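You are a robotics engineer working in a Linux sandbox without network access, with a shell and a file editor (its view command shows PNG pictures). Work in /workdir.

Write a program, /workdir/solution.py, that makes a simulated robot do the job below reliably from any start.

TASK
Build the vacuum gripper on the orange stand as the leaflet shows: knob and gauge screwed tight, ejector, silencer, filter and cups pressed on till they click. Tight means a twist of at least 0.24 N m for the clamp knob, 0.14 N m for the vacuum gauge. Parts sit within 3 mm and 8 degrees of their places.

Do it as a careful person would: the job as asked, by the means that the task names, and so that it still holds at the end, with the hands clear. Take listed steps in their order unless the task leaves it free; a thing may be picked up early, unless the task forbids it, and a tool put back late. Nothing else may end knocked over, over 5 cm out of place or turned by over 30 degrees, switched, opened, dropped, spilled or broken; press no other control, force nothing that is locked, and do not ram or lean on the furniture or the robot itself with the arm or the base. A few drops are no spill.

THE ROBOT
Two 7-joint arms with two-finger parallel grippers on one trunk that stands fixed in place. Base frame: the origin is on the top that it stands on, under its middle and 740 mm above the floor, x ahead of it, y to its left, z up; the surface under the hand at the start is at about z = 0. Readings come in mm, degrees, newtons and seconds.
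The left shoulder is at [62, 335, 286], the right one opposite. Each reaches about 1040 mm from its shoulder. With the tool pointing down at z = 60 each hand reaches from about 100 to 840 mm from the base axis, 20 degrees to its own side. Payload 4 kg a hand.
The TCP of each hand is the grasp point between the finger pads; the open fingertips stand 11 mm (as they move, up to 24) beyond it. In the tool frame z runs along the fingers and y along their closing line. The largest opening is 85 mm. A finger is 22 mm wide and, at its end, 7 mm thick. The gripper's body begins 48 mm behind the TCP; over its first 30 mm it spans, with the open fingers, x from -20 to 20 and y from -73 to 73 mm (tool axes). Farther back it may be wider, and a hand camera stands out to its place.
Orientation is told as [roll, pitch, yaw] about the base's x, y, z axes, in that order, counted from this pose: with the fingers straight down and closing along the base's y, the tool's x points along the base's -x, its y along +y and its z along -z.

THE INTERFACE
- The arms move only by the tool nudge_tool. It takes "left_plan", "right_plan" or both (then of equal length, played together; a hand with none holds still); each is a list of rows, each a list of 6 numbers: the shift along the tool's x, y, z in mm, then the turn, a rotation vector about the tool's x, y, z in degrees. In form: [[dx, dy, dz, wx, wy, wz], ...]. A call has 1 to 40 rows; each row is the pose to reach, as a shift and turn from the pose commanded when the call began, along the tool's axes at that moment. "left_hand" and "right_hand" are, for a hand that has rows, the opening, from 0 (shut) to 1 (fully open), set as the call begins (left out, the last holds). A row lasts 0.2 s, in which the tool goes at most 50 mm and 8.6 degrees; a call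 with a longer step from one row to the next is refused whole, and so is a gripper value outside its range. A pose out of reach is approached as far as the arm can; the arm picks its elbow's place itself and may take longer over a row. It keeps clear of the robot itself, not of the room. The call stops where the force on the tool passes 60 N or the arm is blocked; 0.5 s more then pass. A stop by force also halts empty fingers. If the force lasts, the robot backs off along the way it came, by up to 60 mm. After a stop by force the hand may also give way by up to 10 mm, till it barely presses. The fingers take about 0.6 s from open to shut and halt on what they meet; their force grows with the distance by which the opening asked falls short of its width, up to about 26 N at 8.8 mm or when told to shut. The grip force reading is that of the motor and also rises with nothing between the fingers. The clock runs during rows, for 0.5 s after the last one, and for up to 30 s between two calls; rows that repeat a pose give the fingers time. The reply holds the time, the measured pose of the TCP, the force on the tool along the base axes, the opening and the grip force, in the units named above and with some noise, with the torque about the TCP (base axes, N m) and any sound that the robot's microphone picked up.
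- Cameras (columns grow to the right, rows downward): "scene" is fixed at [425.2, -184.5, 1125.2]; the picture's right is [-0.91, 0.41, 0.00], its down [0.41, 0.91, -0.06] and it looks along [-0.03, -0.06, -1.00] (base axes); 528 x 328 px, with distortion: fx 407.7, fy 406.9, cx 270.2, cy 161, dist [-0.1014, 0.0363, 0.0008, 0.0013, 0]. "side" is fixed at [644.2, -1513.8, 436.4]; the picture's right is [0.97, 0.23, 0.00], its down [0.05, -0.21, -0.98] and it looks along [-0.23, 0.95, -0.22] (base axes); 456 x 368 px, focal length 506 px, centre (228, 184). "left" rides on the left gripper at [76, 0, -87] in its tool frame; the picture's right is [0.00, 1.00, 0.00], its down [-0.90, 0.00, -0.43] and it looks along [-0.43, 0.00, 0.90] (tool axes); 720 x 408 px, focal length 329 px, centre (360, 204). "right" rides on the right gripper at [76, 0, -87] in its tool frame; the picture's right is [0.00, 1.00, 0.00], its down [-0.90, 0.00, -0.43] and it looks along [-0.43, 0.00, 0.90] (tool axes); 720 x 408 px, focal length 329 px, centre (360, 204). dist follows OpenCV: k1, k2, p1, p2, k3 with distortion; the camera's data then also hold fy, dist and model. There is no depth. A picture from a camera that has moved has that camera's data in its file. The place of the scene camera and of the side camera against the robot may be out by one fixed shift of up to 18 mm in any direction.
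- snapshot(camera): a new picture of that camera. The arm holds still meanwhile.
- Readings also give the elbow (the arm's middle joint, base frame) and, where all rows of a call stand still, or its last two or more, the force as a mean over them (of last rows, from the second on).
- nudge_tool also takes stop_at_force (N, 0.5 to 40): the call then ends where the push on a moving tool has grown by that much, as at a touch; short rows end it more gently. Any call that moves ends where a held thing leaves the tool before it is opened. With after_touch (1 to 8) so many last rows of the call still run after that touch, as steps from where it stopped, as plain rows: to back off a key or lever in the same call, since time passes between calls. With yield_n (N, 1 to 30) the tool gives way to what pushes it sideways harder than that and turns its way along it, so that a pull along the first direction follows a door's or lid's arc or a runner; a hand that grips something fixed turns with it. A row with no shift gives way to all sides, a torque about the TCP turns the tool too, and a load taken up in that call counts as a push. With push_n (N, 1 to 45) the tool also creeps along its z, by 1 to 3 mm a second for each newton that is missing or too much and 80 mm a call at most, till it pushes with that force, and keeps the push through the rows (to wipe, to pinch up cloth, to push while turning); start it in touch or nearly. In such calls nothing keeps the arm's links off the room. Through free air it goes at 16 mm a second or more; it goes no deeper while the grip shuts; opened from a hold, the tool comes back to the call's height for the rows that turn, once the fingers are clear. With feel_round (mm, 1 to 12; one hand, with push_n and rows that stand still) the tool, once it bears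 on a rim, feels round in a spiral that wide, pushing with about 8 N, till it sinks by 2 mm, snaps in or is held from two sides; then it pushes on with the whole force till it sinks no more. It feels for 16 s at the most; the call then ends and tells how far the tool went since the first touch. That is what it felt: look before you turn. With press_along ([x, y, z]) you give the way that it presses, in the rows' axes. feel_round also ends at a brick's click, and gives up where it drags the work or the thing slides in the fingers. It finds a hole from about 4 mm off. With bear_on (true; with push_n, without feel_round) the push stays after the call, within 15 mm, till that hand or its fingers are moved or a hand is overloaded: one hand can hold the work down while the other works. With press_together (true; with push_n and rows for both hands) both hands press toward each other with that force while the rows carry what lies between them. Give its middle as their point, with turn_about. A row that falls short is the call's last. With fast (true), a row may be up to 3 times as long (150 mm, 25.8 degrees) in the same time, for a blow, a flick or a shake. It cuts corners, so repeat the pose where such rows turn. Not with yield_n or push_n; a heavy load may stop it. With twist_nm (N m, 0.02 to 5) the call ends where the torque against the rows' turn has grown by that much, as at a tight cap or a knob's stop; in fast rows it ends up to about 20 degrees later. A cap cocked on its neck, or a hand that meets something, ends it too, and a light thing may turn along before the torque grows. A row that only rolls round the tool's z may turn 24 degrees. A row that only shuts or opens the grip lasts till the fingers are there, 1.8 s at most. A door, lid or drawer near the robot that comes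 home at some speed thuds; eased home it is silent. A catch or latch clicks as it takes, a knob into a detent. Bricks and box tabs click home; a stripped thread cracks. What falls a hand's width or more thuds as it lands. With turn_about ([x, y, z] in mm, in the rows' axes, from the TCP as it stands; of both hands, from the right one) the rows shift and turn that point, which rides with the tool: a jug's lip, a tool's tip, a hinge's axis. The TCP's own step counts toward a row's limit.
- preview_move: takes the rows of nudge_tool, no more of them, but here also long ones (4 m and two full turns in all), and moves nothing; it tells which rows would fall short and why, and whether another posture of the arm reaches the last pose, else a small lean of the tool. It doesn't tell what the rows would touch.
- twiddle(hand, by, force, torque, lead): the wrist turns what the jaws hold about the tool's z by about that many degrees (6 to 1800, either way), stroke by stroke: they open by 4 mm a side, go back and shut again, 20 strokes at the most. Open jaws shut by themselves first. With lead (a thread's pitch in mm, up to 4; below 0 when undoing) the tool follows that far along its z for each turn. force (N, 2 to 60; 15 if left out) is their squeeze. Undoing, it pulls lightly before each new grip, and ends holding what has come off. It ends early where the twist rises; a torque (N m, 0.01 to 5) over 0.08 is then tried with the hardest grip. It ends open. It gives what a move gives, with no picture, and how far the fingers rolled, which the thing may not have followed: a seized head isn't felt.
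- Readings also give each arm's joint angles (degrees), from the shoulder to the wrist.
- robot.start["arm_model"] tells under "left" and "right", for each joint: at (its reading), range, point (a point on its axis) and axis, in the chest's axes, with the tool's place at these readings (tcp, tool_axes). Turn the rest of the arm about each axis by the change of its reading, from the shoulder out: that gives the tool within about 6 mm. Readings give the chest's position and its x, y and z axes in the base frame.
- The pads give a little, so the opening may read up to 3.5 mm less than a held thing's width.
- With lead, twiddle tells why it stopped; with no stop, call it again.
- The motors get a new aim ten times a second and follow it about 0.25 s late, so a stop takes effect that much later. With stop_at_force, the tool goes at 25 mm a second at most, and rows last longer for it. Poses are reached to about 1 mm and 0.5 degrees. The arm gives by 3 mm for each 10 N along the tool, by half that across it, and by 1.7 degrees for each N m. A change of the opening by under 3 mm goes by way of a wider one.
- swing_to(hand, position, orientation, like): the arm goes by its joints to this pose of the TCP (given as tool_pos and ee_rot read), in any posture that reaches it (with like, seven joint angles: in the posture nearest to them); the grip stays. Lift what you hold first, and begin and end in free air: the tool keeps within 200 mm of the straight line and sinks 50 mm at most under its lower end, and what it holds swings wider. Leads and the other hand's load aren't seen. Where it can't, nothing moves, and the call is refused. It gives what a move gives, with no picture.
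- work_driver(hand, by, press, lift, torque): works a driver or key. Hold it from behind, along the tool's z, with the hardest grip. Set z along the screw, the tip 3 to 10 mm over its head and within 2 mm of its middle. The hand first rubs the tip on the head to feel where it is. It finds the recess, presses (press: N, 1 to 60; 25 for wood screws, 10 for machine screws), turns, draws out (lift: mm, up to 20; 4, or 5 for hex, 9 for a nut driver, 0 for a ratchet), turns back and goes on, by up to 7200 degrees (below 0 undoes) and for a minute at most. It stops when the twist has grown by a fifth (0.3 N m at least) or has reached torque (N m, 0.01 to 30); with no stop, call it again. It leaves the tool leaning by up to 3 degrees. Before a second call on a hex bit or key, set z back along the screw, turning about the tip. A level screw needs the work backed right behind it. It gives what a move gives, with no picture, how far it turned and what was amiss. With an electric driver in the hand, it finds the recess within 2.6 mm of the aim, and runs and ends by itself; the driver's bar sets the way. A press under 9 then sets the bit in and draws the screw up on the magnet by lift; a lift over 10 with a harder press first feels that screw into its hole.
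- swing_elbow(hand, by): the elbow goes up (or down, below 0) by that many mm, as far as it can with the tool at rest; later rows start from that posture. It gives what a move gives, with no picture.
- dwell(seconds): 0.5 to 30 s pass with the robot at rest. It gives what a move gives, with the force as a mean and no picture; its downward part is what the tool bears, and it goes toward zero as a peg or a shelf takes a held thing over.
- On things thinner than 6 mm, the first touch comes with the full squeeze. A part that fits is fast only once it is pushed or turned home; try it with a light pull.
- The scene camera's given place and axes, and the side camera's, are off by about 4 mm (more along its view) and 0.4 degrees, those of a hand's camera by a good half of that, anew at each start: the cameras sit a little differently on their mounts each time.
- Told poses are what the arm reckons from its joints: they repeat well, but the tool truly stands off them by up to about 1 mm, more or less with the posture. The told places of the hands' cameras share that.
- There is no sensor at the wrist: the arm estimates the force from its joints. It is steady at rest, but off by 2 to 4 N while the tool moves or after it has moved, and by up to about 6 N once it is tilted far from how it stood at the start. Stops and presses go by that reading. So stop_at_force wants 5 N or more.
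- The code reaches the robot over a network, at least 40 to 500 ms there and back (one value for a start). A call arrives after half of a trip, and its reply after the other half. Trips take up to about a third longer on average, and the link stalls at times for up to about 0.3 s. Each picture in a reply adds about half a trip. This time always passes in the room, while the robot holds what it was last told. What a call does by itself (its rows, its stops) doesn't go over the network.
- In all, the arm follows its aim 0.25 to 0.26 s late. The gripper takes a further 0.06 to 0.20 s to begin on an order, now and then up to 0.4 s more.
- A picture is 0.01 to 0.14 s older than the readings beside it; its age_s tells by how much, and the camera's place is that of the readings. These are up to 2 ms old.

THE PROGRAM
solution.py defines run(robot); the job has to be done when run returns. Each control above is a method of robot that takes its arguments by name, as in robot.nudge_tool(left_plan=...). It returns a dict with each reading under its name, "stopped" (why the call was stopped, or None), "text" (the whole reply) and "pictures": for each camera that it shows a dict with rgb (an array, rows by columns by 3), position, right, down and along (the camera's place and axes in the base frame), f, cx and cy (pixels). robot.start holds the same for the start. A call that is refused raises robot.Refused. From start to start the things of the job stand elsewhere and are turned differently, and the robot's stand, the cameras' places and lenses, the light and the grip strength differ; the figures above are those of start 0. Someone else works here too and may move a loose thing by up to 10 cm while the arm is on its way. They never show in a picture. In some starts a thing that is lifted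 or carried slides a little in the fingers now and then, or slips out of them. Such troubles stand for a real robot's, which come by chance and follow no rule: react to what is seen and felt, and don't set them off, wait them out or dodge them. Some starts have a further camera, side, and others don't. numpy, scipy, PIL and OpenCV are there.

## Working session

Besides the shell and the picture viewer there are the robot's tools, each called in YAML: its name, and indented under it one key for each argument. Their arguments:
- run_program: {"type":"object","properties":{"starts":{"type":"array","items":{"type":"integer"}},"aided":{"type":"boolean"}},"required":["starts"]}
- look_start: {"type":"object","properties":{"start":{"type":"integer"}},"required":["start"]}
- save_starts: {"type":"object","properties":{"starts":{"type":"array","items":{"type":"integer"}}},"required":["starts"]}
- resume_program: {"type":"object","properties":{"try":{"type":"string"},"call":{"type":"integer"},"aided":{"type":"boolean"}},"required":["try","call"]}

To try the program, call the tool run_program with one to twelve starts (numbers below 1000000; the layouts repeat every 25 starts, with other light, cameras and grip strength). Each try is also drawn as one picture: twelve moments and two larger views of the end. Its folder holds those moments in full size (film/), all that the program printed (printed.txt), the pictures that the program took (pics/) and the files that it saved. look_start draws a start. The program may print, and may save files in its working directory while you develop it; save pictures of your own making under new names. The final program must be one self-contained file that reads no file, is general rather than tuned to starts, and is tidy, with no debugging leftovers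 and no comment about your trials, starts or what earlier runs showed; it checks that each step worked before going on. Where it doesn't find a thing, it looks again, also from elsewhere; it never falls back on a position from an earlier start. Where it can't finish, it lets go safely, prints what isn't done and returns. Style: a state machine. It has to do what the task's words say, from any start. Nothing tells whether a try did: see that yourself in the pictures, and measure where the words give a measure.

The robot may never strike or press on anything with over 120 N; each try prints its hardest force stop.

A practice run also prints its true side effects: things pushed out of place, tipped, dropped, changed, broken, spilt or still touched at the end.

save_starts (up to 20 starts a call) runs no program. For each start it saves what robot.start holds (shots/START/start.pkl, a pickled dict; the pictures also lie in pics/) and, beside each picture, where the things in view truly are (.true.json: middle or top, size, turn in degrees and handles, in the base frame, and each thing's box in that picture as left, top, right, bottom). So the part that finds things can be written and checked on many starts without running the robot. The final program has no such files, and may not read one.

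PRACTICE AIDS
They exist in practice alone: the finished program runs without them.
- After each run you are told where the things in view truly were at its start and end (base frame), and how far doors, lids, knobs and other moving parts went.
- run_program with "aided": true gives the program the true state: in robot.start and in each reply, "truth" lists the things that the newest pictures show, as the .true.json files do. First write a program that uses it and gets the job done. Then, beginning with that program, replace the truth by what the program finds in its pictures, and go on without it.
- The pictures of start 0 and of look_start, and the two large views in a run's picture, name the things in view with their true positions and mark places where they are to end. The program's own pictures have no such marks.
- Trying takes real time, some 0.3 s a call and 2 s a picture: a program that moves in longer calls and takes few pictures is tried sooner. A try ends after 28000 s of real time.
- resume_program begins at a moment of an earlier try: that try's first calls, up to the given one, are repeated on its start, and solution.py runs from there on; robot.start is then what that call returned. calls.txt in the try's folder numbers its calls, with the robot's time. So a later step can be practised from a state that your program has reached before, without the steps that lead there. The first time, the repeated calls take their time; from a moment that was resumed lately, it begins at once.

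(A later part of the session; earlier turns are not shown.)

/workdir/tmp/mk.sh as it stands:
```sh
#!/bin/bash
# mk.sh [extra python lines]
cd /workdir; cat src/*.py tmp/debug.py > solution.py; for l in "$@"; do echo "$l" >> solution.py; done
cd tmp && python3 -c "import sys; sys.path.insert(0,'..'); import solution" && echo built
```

```bash
cd /workdir && wc -l src/*.py tmp/*.py tmp/mk.sh && cat src/a_head.py src/b_shapes.py src/c_kit.py
```

```text
    91 src/a_head.py
   194 src/b_shapes.py
   115 src/c_kit.py
    57 src/d_hand.py
    51 src/e_chain.py
   210 src/f_sight.py
   146 src/g_arm.py
   199 src/h_find.py
   142 src/i_world.py
   264 src/j_plan.py
   431 src/k_job.py
    35 tmp/ba.py
    14 tmp/collect1.py
   121 tmp/core0.py
    80 tmp/debug.py
    85 tmp/dev.py
    16 tmp/ev_survey.py
    55 tmp/exp1.py
    53 tmp/exp2.py
    66 tmp/exp3.py
    55 tmp/exp_lib.py
    35 tmp/lib0.py
    21 tmp/m1.py
    23 tmp/m2.py
    45 tmp/m3.py
    12 tmp/m4.py
    32 tmp/m5.py
    28 tmp/m6.py
    27 tmp/m7.py
    13 tmp/m8.py
    37 tmp/m9.py
    14 tmp/mont.py
    11 tmp/mont2.py
    22 tmp/ortho.py
     8 tmp/show.py
    11 tmp/t_cal.py
     8 tmp/t_cal2.py
    16 tmp/t_chain.py
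    29 tmp/t_close.py
    24 tmp/t_conf.py
     6 tmp/t_dbg.py
    17 tmp/t_find.py
    12 tmp/t_paint.py
    22 tmp/t_plan.py
    17 tmp/t_survey.py
    17 tmp/truth.py
     5 tmp/v1.py
     5 tmp/v2.py
     4 tmp/mk.sh
  3001 total
"""Builds the vacuum gripper on the orange stand, in the order of the leaflet.

Lengths are in mm, angles in degrees, forces in N. Poses are 4 x 4 matrices.
"""
import itertools
import math
from collections import Counter, namedtuple
from dataclasses import dataclass, replace
from enum import Enum, auto
from functools import cache, cached_property

import cv2
import numpy as np
from scipy.spatial.transform import Rotation

# ---------------------------------------------------------------- geometry

UP = np.array([0.0, 0.0, 1.0])


def frame(rotation=None, origin=(0, 0, 0)):
    pose = np.eye(4)
    if rotation is not None:
        pose[:3, :3] = rotation
    pose[:3, 3] = origin
    return pose


def shift(x=0.0, y=0.0, z=0.0):
    return frame(None, (x, y, z))


def turn(x=0.0, y=0.0, z=0.0):
    """The turn by a rotation vector."""
    return frame(cv2.Rodrigues(np.radians(np.array([x, y, z], float)))[0])


def along(origin, direction):
    """A pose at the origin whose z has been tipped into the direction by the shortest way."""
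    axis = np.cross(UP, direction)
    axis = unit(axis) if np.linalg.norm(axis) > 1e-6 else np.array([1.0, 0.0, 0.0])
    return shift(*origin) @ turn(*axis * angle_between(UP, direction))


def lifted(pose, height):
    return shift(z=height) @ pose


def inverse(pose):
    return frame(pose[:3, :3].T, -pose[:3, :3].T @ pose[:3, 3])


def carry(pose, points):
    return np.asarray(points, float) @ pose[:3, :3].T + pose[:3, 3]


def unit(vectors):
    return vectors / np.maximum(np.linalg.norm(vectors, axis=-1, keepdims=True), 1e-9)


def wrap(angle):
    return (angle + 180.0) % 360.0 - 180.0


def heading(vector):
    return math.degrees(math.atan2(vector[1], vector[0]))


def angle_between(a, b):
    return math.degrees(math.acos(np.clip(unit(a) @ unit(b), -1, 1)))


def difference(start, end):
    """Shift and rotation vector that lead from one pose to another, in the first one's axes."""
    step = inverse(start) @ end
    return np.r_[step[:3, 3], Rotation.from_matrix(step[:3, :3]).as_rotvec(degrees=True)]


def apart(a, b):
    """Distance between two points, seen from above."""
    return math.hypot(a[0] - b[0], a[1] - b[1])


def tilt_of(pose):
    return angle_between(pose[:3, 2], UP)


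def grid(*axes):
    return np.stack(np.meshgrid(*axes, indexing="ij"), -1).reshape(-1, len(axes))


# ---------------------------------------------------------------- shapes

TABLE, WOOD, ORANGE, RED, BLUE, GREEN, BRASS, BLACK, WHITE, SHINY = range(10)

# A round solid has the radius a at z0 and b at z1; a box has the half sizes a and b.
# edges names those that show in a picture: b(ottom), t(op), s(ides).
Solid = namedtuple("Solid", "round x y z0 z1 a b paint edges")


def drum(z0, z1, radius, paint, top=None, x=0.0, y=0.0, edges="bts"):
    return Solid(True, x, y, z0, z1, radius, radius if top is None else top, paint, edges)


def box(z0, z1, half_x, half_y, paint, x=0.0, y=0.0, edges="bts"):
    return Solid(False, x, y, z0, z1, half_x, half_y, paint, edges)


def hole(z, radius, x=0.0, y=0.0):
    return drum(z - 0.05, z + 0.05, radius, BLACK, x=x, y=y, edges="t")


def pin(z0, z1, radius, paint, x=0.0, y=0.0):
    return [drum(z0, z1 - 1, radius, paint, x=x, y=y, edges="bs"),
            drum(z1 - 1, z1, radius, paint, radius - 1, x, y, "t")]


def line(start, end, count=None):
    """Points along a line, each followed by the line's direction."""
    start, end = np.array(start, float), np.array(end, float)
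    count = count or int(np.clip(np.linalg.norm(end - start) / 2, 3, 30))
    part = (np.arange(count)[:, None] + 0.5) / count
    return np.c_[start + part * (end - start), np.tile(unit(end - start), (count, 1))]


def slab(origin, rays, low, high):
    first, second = (low - origin) / rays, (high - origin) / rays
    return np.minimum(first, second), np.maximum(first, second)


class Shape:
    """A rigid thing, made of boxes and round solids that stand along its z."""

    def __init__(self, solids, lines=()):
        self.solids = solids
        self.lines = list(lines)
        self.height = max(s.z1 for s in solids)
        spans = np.array([(max(s.a, s.b),) * 2 if s.round else (s.a, s.b) for s in solids])
        places = np.array([(s.x, s.y) for s in solids])
        low = np.r_[(places - spans).min(0), min(s.z0 for s in solids)]
        high = np.r_[(places + spans).max(0), self.height]
        self.middle, self.half = (low + high) / 2, (high - low) / 2
        self.reach = float(np.linalg.norm(self.half))

    @cached_property
    def fixed_edges(self):
        found = list(self.lines)
        for s in self.solids:
            corners = [(s.x + i * s.a, s.y + j * s.b) for i, j in ((1, 1), (-1, 1), (-1, -1), (1, -1))]
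            for name, z, radius in (("b", s.z0, s.a), ("t", s.z1, s.b)):
                if name in s.edges and s.round:
                    angles = np.linspace(0, 2 * np.pi, int(np.clip(4 * radius, 16, 80)), endpoint=False)
                    cos, sin = np.cos(angles), np.sin(angles)
                    found.append(np.c_[s.x + radius * cos, s.y + radius * sin, z + 0 * cos, -sin, cos, 0 * cos])
                elif name in s.edges:
                    found += [line((*corners[i - 1], z), (*corners[i], z)) for i in range(4)]
            if "s" in s.edges and not s.round:
                found += [line((*corner, s.z0), (*corner, s.z1)) for corner in corners]
        return found

    def depth_along(self, direction):
        """How far the shape reaches from its origin in that direction."""
        x, y, z = direction
        return max(s.x * x + s.y * y + height * z + (radius * math.hypot(x, y) if s.round else s.a * abs(x) + s.b * abs(y))
                   for s in self.solids for height, radius in ((s.z0, s.a), (s.z1, s.b)))

    @cached_property
    def balls(self):
        """Balls (x, y, z, radius) that about fill the shape."""
        def spaced(low, high, radius):
            count = max(1, math.ceil((high - low) / radius) - 1)
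            return np.linspace(low + radius, high - radius, count)

        found = []
        for s in self.solids:
            half_x, half_y = (max(s.a, s.b),) * 2 if s.round else (s.a, s.b)
            radius = min(half_x, half_y, (s.z1 - s.z0) / 2)
            if radius > 1:
                places = grid(spaced(-half_x, half_x, radius), spaced(-half_y, half_y, radius),
                              spaced(s.z0, s.z1, radius))
                if s.round:
                    out = np.linalg.norm(places[:, :2], axis=1, keepdims=True)
                    places[:, :2] *= np.minimum(1, (half_x - radius) / np.maximum(out, 1e-6))
                found.append(np.c_[places + (s.x, s.y, 0), np.full(len(places), radius)])
        return np.vstack(found)

    def edges(self, eye):
        """Edge points and their directions, with the round solids' outlines as the eye sees them."""
        found = list(self.fixed_edges)
        for s in self.solids:
            offset = complex(eye[0] - s.x, eye[1] - s.y)
            radius = s.a + (s.b - s.a) * (eye[2] - s.z0) / (s.z1 - s.z0)
            if s.round and "s" in s.edges and abs(radius) < abs(offset):
                for side in (1, -1):
                    angle = np.angle(offset) + side * math.acos(radius / abs(offset))
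                    cos, sin = math.cos(angle), math.sin(angle)
                    found.append(line((s.x + s.a * cos, s.y + s.a * sin, s.z0),
                                      (s.x + s.b * cos, s.y + s.b * sin, s.z1)))
        return np.vstack(found)

    def cast(self, eye, rays):
        """How far each ray gets before it meets the shape, and the paint that it meets."""
        depth, paint = np.full(len(rays), np.inf), np.full(len(rays), TABLE)
        dx, dy, dz = np.where(np.abs(rays) < 1e-9, 1e-9, rays).T
        for s in self.solids:
            x, y = eye[0] - s.x, eye[1] - s.y
            near, far = slab(eye[2], dz, s.z0, s.z1)
            if s.round:
                slope = (s.b - s.a) / (s.z1 - s.z0)
                radius, growth = s.a + slope * (eye[2] - s.z0), slope * dz
                a = dx * dx + dy * dy - growth * growth + 1e-12
                b = x * dx + y * dy - radius * growth
                c = x * x + y * y - radius * radius
                square = b * b - a * c
                flank = (-b - np.sqrt(np.abs(square))) / a
                on_cap = (a * near + 2 * b) * near + c < 0
                near = np.where(on_cap, near, np.where((square > 0) & (flank > near), flank, np.inf))
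            else:
                for origin, along, half in ((x, dx, s.a), (y, dy, s.b)):
                    low, high = slab(origin, along, -half, half)
                    near, far = np.maximum(near, low), np.minimum(far, high)
            hit = (near < far) & (near > 0) & (near < depth)
            depth[hit], paint[hit] = near[hit], s.paint
        return depth, paint

    def distance(self, points):
        """Distance of each point from the shape, below zero inside it."""
        best = np.full(len(points), np.inf)
        for s in self.solids:
            x, y = points[:, 0] - s.x, points[:, 1] - s.y
            over = np.maximum(s.z0 - points[:, 2], points[:, 2] - s.z1)
            if s.round:
                gaps = np.array([np.hypot(x, y) - np.interp(points[:, 2], (s.z0, s.z1), (s.a, s.b)), over])
            else:
                gaps = np.array([np.abs(x) - s.a, np.abs(y) - s.b, over])
            best = np.minimum(best, np.linalg.norm(np.maximum(gaps, 0), axis=0) + np.minimum(gaps.max(0), 0))
        return best


@dataclass(eq=False)
class Body:
    """A shape at a pose."""
    shape: Shape
    pose: np.ndarray

    @property
    def middle(self):
        return carry(self.pose, self.shape.middle)

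    def cast(self, eye, rays):
        return self.shape.cast(carry(inverse(self.pose), eye), rays @ self.pose[:3, :3])

    def distance(self, points):
        return self.shape.distance(carry(inverse(self.pose), points))

    def balls(self):
        return carry_balls(self.pose, self.shape.balls)


def carry_balls(pose, balls):
    return np.c_[carry(pose, balls[:, :3]), balls[:, 3]]


def clearance(balls, bodies, enough=30.0):
    """The narrowest gap between the balls and the bodies, as far as it is less than enough."""
    for body in bodies:
        near = balls[np.linalg.norm(balls[:, :3] - body.middle, axis=1) - balls[:, 3] < body.shape.reach + enough]
        if len(near):
            enough = min(enough, float((body.distance(near[:, :3]) - near[:, 3]).min()))
    return enough


def cast_all(bodies, eye, rays):
    """How far each ray gets before it meets one of the bodies, and the paint that it meets."""
    depth, paint = np.full(len(rays), np.inf), np.full(len(rays), TABLE)
    for body in bodies:
        offset = body.middle - eye
        near = np.flatnonzero(offset @ offset - np.maximum(rays @ offset, 0) ** 2 < body.shape.reach ** 2)
        if len(near):
            far, colour = body.cast(eye, rays[near])
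            first = far < depth[near]
            depth[near[first]], paint[near[first]] = far[first], colour[first]
    return depth, paint


# ---------------------------------------------------------------- the kit


@dataclass(frozen=True, eq=False)
class Kind:
    """A sort of thing on the table: how it looks and how it is taken. Heights count from its bottom."""
    name: str
    shape: Shape
    marks: tuple           # paints that give it away, each with a height and a radius
    sides: int = 0         # how many turns leave its outline as it is; 0 if it is round
    keys: int = 0          # how many of its last solids tell those sides apart
    width: float = 0.0     # between the fingers
    tip: float = 0.0       # height of the fingertips in a straight grasp
    band: tuple = ()       # heights between which it is that wide
    tilts: tuple = (0,)    # how it may come to rest


STEMS = [(i * 88.0, j * 48.0) for i in (1, -1) for j in (1, -1)]
GAUGE_AT, EJECTOR_AT, FILTER_AT, PIN_AT = 58.0, -46.0, -88.0, -19.0
LEANING, LYING, INVERTED = 20, 90, 180


def tray_shape(half_width, rows):
    pegs = [drum(9, 17, 2.4, WOOD, x=x, y=y, edges="") for x in (-78, -26, 26, 78) for y in rows]
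    return Shape([box(0, 9, 99.5, half_width, WOOD, edges="t"), *pegs])


STAND = Kind("stand", Shape(
    [box(0, 8, 49.8, 49.8, ORANGE), drum(8, 28, 34, ORANGE, edges="b"), drum(28, 40, 31.4, SHINY),
     *pin(40, 81, 4, SHINY), *pin(40, 61, 3, SHINY, y=PIN_AT)]), ((ORANGE, 8, 50),), sides=4, keys=2)
WIDE_TRAY = Kind("wide tray", tray_shape(47.5, (-26, 26)), ((WOOD, 9, 55),), sides=2)
NARROW_TRAY = Kind("narrow tray", tray_shape(21.5, (0,)), ((WOOD, 9, 25),), sides=2)
REST = Kind("washer rest", Shape(
    [box(0, 4, 24.8, 19.8, WOOD, edges="t"), drum(4, 13, 7, WOOD, edges=""), drum(13, 19, 3.4, WOOD, edges="t")]),
    ((WOOD, 4, 24),), sides=2)

PLATE = Kind("adapter plate", Shape(
    [box(0, 12, 27, 27, BLUE), hole(12, 4.6), hole(12, 3.6, y=PIN_AT)]),
    ((BLUE, 12, 27),), sides=4, keys=1, width=54, tip=2, band=(0, 12))
FRAME = Kind("gripper frame", Shape(
    [box(0, 12, 74.8, 26, WHITE, edges="t"), box(0, 12, 12.8, 60.6, WHITE, x=87.6, edges="t"),
     box(0, 12, 12.8, 60.6, WHITE, x=-87.6, edges="t"), *(s for x, y in STEMS for s in pin(12, 58, 4, SHINY, x, y)),
     hole(12, 4.6), hole(12, 3.6, y=PIN_AT), *pin(12, 20.7, 4.9, BRASS, x=GAUGE_AT),
     *pin(12, 21, 4.9, BRASS, x=EJECTOR_AT), *pin(12, 21, 2.9, BRASS, x=FILTER_AT)]),
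    ((WHITE, 12, 30),), sides=2, keys=7, width=52, tip=1.5, band=(0, 12))
WASHER = Kind("washer", Shape(
    [drum(0, 4, 11.9, WHITE), hole(4, 4.6), hole(0, 4.6)]),
    ((WHITE, 17, 12), (WHITE, 4, 12)), width=24, tip=0.6, band=(0, 4))
KNOB = Kind("clamp knob", Shape(
    [drum(0, 5, 12, BLACK), drum(5, 16, 15.8, BLACK), hole(16, 4.6), hole(0, 4.6)]),
    ((BLACK, 12, 16),), width=32, tip=5, band=(5, 16), tilts=(0, LYING, INVERTED))
GAUGE = Kind("vacuum gauge", Shape(
    [drum(0, 10.7, 9.6, BRASS), drum(10.7, 25.7, 16.4, SHINY), drum(25.7, 27, 16.4, WHITE, 15, edges="t"),
     hole(0, 5.3)]),
    ((WHITE, 27, 15), (BRASS, 22, 9)), width=33, tip=11, band=(11, 25.5), tilts=(0, 58, LYING, INVERTED))
EJECTOR = Kind("ejector", Shape(
    [drum(0, 25, 10.9, BRASS), *pin(25, 34, 3.2, BRASS), hole(0, 5.3)]),
    ((BRASS, 18, 12),), width=22, tip=6, band=(0, 25), tilts=(0, LEANING, LYING))
SILENCER = Kind("silencer", Shape(
    [drum(0, 22, 8, WHITE), drum(22, 24, 8, WHITE, 6, edges="t"), hole(0, 3.6)]),
    ((WHITE, 21, 8),), width=16, tip=5, band=(0, 22), tilts=(0, LYING, INVERTED))
FILTER = Kind("air filter", Shape(
    [drum(0, 10.3, 10.4, BLACK), drum(10.3, 28.7, 10.4, GREEN, edges="ts"),
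     drum(28.7, 32, 10.4, GREEN, 7.5, edges="t")]),
    ((GREEN, 20, 11),), width=21, tip=10, band=(0, 28.5), tilts=(0, LEANING, LYING, INVERTED))
SLEEVE = Kind("stem sleeve", Shape(
    [drum(0, 36, 8.9, BLACK), hole(36, 4.6), hole(0, 4.6)]),
    ((BLACK, 18, 11),), width=18, tip=16, band=(0, 36), tilts=(0, LEANING, LYING))
CUP = Kind("suction cup", Shape(
    [drum(0, 11, 8.9, BRASS, edges="bs"), drum(11, 15.8, 9, RED, 13.9, edges="t"),
     drum(15.8, 19.5, 13.9, RED, 9, edges=""), drum(19.5, 27, 9, RED, 16.1, edges="t"), hole(0, 4.4)]),
    ((RED, 22, 15),), width=32, tip=8, band=(22, 27), tilts=(0, LEANING, 75, INVERTED))


class Joint(Enum):
    LAID = auto()
    SCREWED = auto()
    PRESSED = auto()


@dataclass(frozen=True, eq=False)
class Step:
    """One step of the leaflet. Its place is told in the axes of the stand or of the frame."""
    kind: Kind
    base: Kind
    place: tuple        # of the part's bottom, once it is home
    top: float          # height of the pin that it goes over
    joint: Joint = Joint.LAID
    twist: float = 0.0  # N m to tighten it with


LEAFLET = [
    Step(PLATE, STAND, (0, 0, 40), 81),
    Step(FRAME, STAND, (0, 0, 52), 81),
    Step(WASHER, STAND, (0, 0, 64), 81),
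    Step(KNOB, STAND, (0, 0, 68), 81, Joint.SCREWED, 0.33),
    Step(GAUGE, FRAME, (GAUGE_AT, 0, 12), 21, Joint.SCREWED, 0.2),
    Step(EJECTOR, FRAME, (EJECTOR_AT, 0, 12), 21, Joint.PRESSED),
    Step(SILENCER, FRAME, (EJECTOR_AT, 0, 38), 46, Joint.PRESSED),
    Step(FILTER, FRAME, (FILTER_AT, 0, 12), 21, Joint.PRESSED),
    *(Step(SLEEVE, FRAME, (x, y, 12), 58) for x, y in STEMS),
    *(Step(CUP, FRAME, (x, y, 48), 58, Joint.PRESSED) for x, y in STEMS)]


@dataclass(eq=False)
class Thing(Body):
    """A body that is known for what it is."""
    kind: Kind = None
    quality: float = 1.0

    @classmethod
    def at(cls, kind, pose, quality=1.0):
        return cls(kind.shape, pose, kind, quality)
```

```bash
cd /workdir && cat src/d_hand.py src/e_chain.py src/g_arm.py
```

```text
# ---------------------------------------------------------------- the hand, in tool axes

FULL_OPENING = 85.0
LENS = shift(75.7, 0, -87.6) @ turn(y=-25.48) @ turn(z=90)
DOWNWARD = turn(y=180)


def tip_length(opening):
    """How far the fingertips stand beyond the TCP; the fingers swing on links."""
    return math.sqrt(56.21 ** 2 - (opening / 2 - 5.87) ** 2) - 31.93


def pad_shape(opening):
    """The two pads, with those of their edges that show in the hand's picture."""
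    tip, gap = tip_length(opening), opening / 2
    solids, lines = [], []
    for side in (1, -1):
        solids.append(box(tip - 35, tip - 2, 9, 2, SHINY, y=side * (gap + 3.5), edges=""))
        for start, end, count in (((5, 0.33, 0), (-6, 0.33, 0), 12),
                                  ((-11.1, 0.33, -6), (-11.1, 0.33, -35), 20),
                                  ((10.3, 1.5, -2.3), (10.3, 6, -2.3), 12),
                                  ((11.1, 6.9, -6), (11.1, 6.9, -35), 16),
                                  ((11.1, 1.76, -6), (11.1, 1.76, -35), 16),
                                  ((11.1, 3, -37.5), (11.1, 6.3, -37.5), 10)):
            lines.append(line(*[(x, side * (gap + y), tip + z) for x, y, z in (start, end)], count))
    return Shape(solids, lines)


def finger_shape(opening):
    """What the fingers and their links hide from the hand's camera."""
    tip, gap = tip_length(opening), opening / 2
    solids = [box(-90, tip - 55, 24, 72, SHINY)]
    for side in (1, -1):
        solids += [box(tip - 38, tip + 0.5, 11.7, 3.8, SHINY, y=side * (gap + 3.5)),
                   box(tip - 42, tip - 9, 9, 4, SHINY, y=side * (gap + 10)),
                   box(tip - 62, tip - 36, 16, 16, SHINY, y=side * (gap + 17))]
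    return Shape(solids)


@cache
def hand_balls(opening):
    """Balls (x, y, z, radius) that fill the hand: fingers, links, body, camera and wrist."""
    tip, gap = tip_length(opening), opening / 2
    balls = [(0, 0, z, 46) for z in (-125, -165, -205, -245)]
    balls += [(82, 0, -100, 27), (52, 0, -112, 22), (-50, 0, -110, 26), (58, 0, -172, 30)]
    for side in (1, -1):
        balls += [(x, side * (gap + 3.7), tip - z, 3.7) for x in (-7.3, 0, 7.3) for z in (3.7, 10, 17, 24, 31)]
        balls += [(x, side * (gap + 7.5), tip - z, 6) for x in (-4, 4) for z in (15, 24, 33)]
        balls += [(x, side * (gap + 10), tip - 47, 10) for x in (-10, 10)]
        balls += [(0, side * (gap + 19), tip - 50, 14), (0, side * (0.6 * gap + 31), tip / 2 - 62, 16),
                  (0, side * (0.2 * gap + 48), -80, 16), (0, side * 20, -70, 22), (0, side * 22, -95, 30)]
    return np.array(balls, float)


WHOLE_HAND = Shape([drum(-310, -95, 52, SHINY), box(-100, 25, 26, 75, SHINY), box(-200, -70, 55, 32, SHINY, x=58)])


# ---------------------------------------------------------------- kinematics


class Chain:
    """The joints of one arm. Its postures keep the elbow above the line from shoulder to wrist."""

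    def __init__(self, model, chest):
        self.limits = np.array(model["range"], float)
        self.points = carry(chest, model["point"])
        self.axes = unit(np.array(model["axis"], float) @ chest[:3, :3].T)
        self.tool = chest @ frame(np.array(model["tool_axes"], float).T, model["tcp"])
        self.points, self.axes, self.tool = self.forward(-np.array(model["at"], float))
        self.signs = np.sign(self.axes.sum(1))
        self.shoulder = np.r_[self.points[0, :2], self.points[1, 2]]
        self.sideways = self.points[5, 1] - self.shoulder[1]
        self.upper, self.fore, self.hand = np.diff([*self.points[[1, 3, 5], 2], self.tool[2, 3]])

    def forward(self, joints):
        """The joints' places and axes, and the pose of the tool."""
        moved, points, axes = np.eye(4), [], []
        for point, axis, angle in zip(self.points, self.axes, joints):
            points.append(carry(moved, point))
            axes.append(moved[:3, :3] @ axis)
            rotation = turn(*axis * angle)[:3, :3]
            moved = moved @ frame(rotation, point - rotation @ point)
        return np.array(points), np.array(axes), moved @ self.tool

    def solve(self, pose):
        """Joint angles for a pose of the tool, or None where it is out of reach."""
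        x, y, height = carry(pose, (0, 0, -self.hand)) - self.shoulder
        out = math.sqrt(max(x * x + y * y - self.sideways ** 2, 0))
        cosine = (out ** 2 + height ** 2 - self.upper ** 2 - self.fore ** 2) / (2 * self.upper * self.fore)
        if abs(cosine) >= 1:
            return None
        bend = math.acos(cosine)
        bearing = math.degrees(math.atan2(y, x) - math.atan2(self.sideways, out))
        lift = math.atan2(out, height) - math.atan2(self.fore * math.sin(bend), self.upper + self.fore * cosine)
        lift, bend = math.degrees(lift), math.degrees(bend)
        rest = (turn(z=bearing) @ turn(y=lift + bend))[:3, :3].T @ pose[:3, :3] @ self.tool[:3, :3].T
        twist = (heading(rest[:, 2]) + 90) % 180 - 90
        rest = turn(z=-twist)[:3, :3] @ rest
        nod, roll = heading((rest[2, 2], rest[0, 2])), heading((rest[1, 1], rest[1, 0]))
        return self.signs * wrap(np.array([bearing, lift, 0, bend, twist, nod, roll]))

    def slack(self, joints):
        """How far the tightest joint is from its limit."""
        if joints is None:
            return -math.inf
        return float(np.minimum(joints - self.limits[:, 0], self.limits[:, 1] - joints).min())


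# ---------------------------------------------------------------- the arms

NO_BALLS = np.zeros((0, 4))
STILL = [0.0] * 6


class Trouble(Exception):
    """The step in hand can't go on as planned."""


class Link:
    """The line to the robot. It keeps the newest readings."""

    def __init__(self, robot):
        self.robot, self.reading = robot, robot.start

    def call(self, control, **arguments):
        try:
            self.reading = getattr(self.robot, control)(**arguments)
        except self.robot.Refused as refusal:
            raise Trouble(f"{control} was refused: {refusal}") from refusal
        return self.reading


class Arm:
    """One arm with its hand and camera. Its aim is the pose that it was last told to take."""

    def __init__(self, link, name):
        start = link.robot.start
        self.link, self.name = link, name
        self.chain = Chain(start["arm_model"][name], frame(np.array(start["chest axes"]).T, start["chest position"]))
        self.side = float(np.sign(self.chain.shoulder[1]))
        self.aim = self.pose
        self.lens, self.table_colour = LENS, None

    def read(self, what):
        return np.array(self.link.reading[f"{self.name}_{what}"], float)

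    @property
    def pose(self):
        rotation = Rotation.from_euler("xyz", self.read("ee_rot"), degrees=True).as_matrix()
        return frame(rotation, self.read("tool_pos")) @ DOWNWARD

    @property
    def opening(self):
        return float(np.clip(self.read("width"), 0, FULL_OPENING))

    def reaches(self, pose, slack=4.0):
        return self.chain.slack(self.chain.solve(pose)) > slack

    def beside_shoulder(self, outward, distance, height):
        """A pose that points down, so many degrees outward from straight ahead, the camera away from the shoulder."""
        return shift(*self.chain.shoulder[:2], height) @ turn(z=self.side * outward) @ shift(distance) @ turn(x=180)

    def raised(self, pose, height):
        """The pose lifted to at least that height, and drawn in as far as the arm needs it."""
        pose = shift(z=max(height - pose[2, 3], 0)) @ pose
        inward = np.r_[unit(self.chain.shoulder[:2] - pose[:2, 3]), 0]
        poses = (shift(*inward * way) @ pose for way in range(0, 241, 30))
        return next((pose for pose in poses if self.reaches(pose)), None)

    def balls(self, joints, carried):
        """Balls that fill the arm's links and what it carries (given in tool axes)."""
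        points, _, tool = self.chain.forward(joints)
        links = np.r_[np.linspace(points[1], points[3], 8)[3:], np.linspace(points[3], points[5], 7)[1:]]
        return np.r_[np.c_[links, np.full(len(links), 55.0)], carry_balls(tool, carried)]

    def bodies(self, joints=None):
        """The arm as an obstacle for the other one."""
        points, _, tool = self.chain.forward(self.read("joint angles") if joints is None else joints)
        links = [Body(Shape([drum(-55, np.linalg.norm(end - start) + 55, 60, SHINY)]), along(start, end - start))
                 for start, end in (points[[1, 3]], points[[3, 5]])]
        return [*links, Body(WHOLE_HAND, tool)]

    def nudge(self, rows, opening=None, **options):
        """Plays rows that lie on one line, and keeps track of the aim."""
        options[f"{self.name}_plan"] = np.array(rows, float).tolist()
        if opening is not None:
            options[f"{self.name}_hand"] = min(opening / FULL_OPENING, 1.0)
        reply = self.link.call("nudge_tool", **options)
        last = np.array(rows[-1], float)
        if reply["stopped"]:
            last *= np.clip(difference(self.aim, self.pose)[:3] @ last[:3] / max(last[:3] @ last[:3], 1e-9), 0, 1)
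        self.aim = self.aim @ shift(*last[:3]) @ turn(*last[3:])
        if "now the measured" in reply["text"] or np.linalg.norm(difference(self.aim, self.pose)) > 8:
            self.aim = self.pose
        return reply

    def glide(self, target, step=30.0, rest=1, **options):
        """Goes to the target in a straight line."""
        way = difference(self.aim, target)
        count = max(1, math.ceil(np.linalg.norm(way[:3]) / step), math.ceil(np.linalg.norm(way[3:]) / 7))
        return self.nudge([way * min(row / count, 1) for row in range(1, count + rest + 1)], **options)

    def grip(self, opening):
        return self.nudge([STILL], opening)

    def swing(self, target):
        orientation = Rotation.from_matrix((target @ DOWNWARD)[:3, :3]).as_euler("xyz", degrees=True)
        reply = self.link.call("swing_to", hand=self.name, position=target[:3, 3].tolist(),
                               orientation=orientation.tolist(), like=self.chain.solve(target).tolist())
        arrived = np.linalg.norm(difference(target, self.pose)) < 5
        self.aim = target if arrived else self.pose
        if not arrived:
            raise Trouble(f"the {self.name} arm didn't get there: {reply['stopped']}")
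        return reply

    def gap_along(self, way, carried, obstacles):
        """The narrowest gap to the obstacles while the arm swings through these poses."""
        stops = [self.read("joint angles"), *(self.chain.solve(pose) for pose in way)]
        balls = [self.balls(joints, carried) for start, end in itertools.pairwise(stops)
                 for joints in np.linspace(start, end, 2 + int(np.abs(end - start).max() / 3))]
        return clearance(np.vstack(balls), obstacles)

    def route(self, target, obstacles, load=NO_BALLS):
        """The poses to swing through on the lowest way to the target that keeps well clear, or None."""
        carried = np.r_[hand_balls(self.opening), load]
        wanted = min(clearance(carry_balls(pose, carried), obstacles, 22.0) for pose in (self.aim, target)) - 2
        ways = [[]]
        for height in (130, 170, 220, 280, 360):
            first, last = (self.raised(pose, height) if pose[2, 3] < height else pose for pose in (self.aim, target))
            ways += [[first], [last], [first, last]]
        ways += [[first, self.beside_shoulder(-50, 330, 380), last]]
        best, widest = None, 3.0
        for way in ways:
            way = [pose for pose in way if pose is not self.aim and pose is not target] + [target]
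            if all(pose is not None and self.reaches(pose, 1) for pose in way):
                gap = self.gap_along(way, carried, obstacles)
                if gap >= wanted:
                    return way
                if gap > widest:
                    best, widest = way, gap
        return best

    def picture(self):
        return self.link.robot.snapshot(camera=self.name)["pictures"][self.name]

    def view(self, picture, hiders):
        """The view in a picture that was taken where the hand now is."""
        axes = np.array([picture["right"], picture["down"], picture["along"]]).T
        tool = frame(Rotation.from_matrix(axes @ LENS[:3, :3].T).as_matrix(), self.read("tool_pos"))
        view = View(picture, tool @ self.lens, [Body(finger_shape(self.opening), tool), *hiders])
        view.tool = tool
        return view
```

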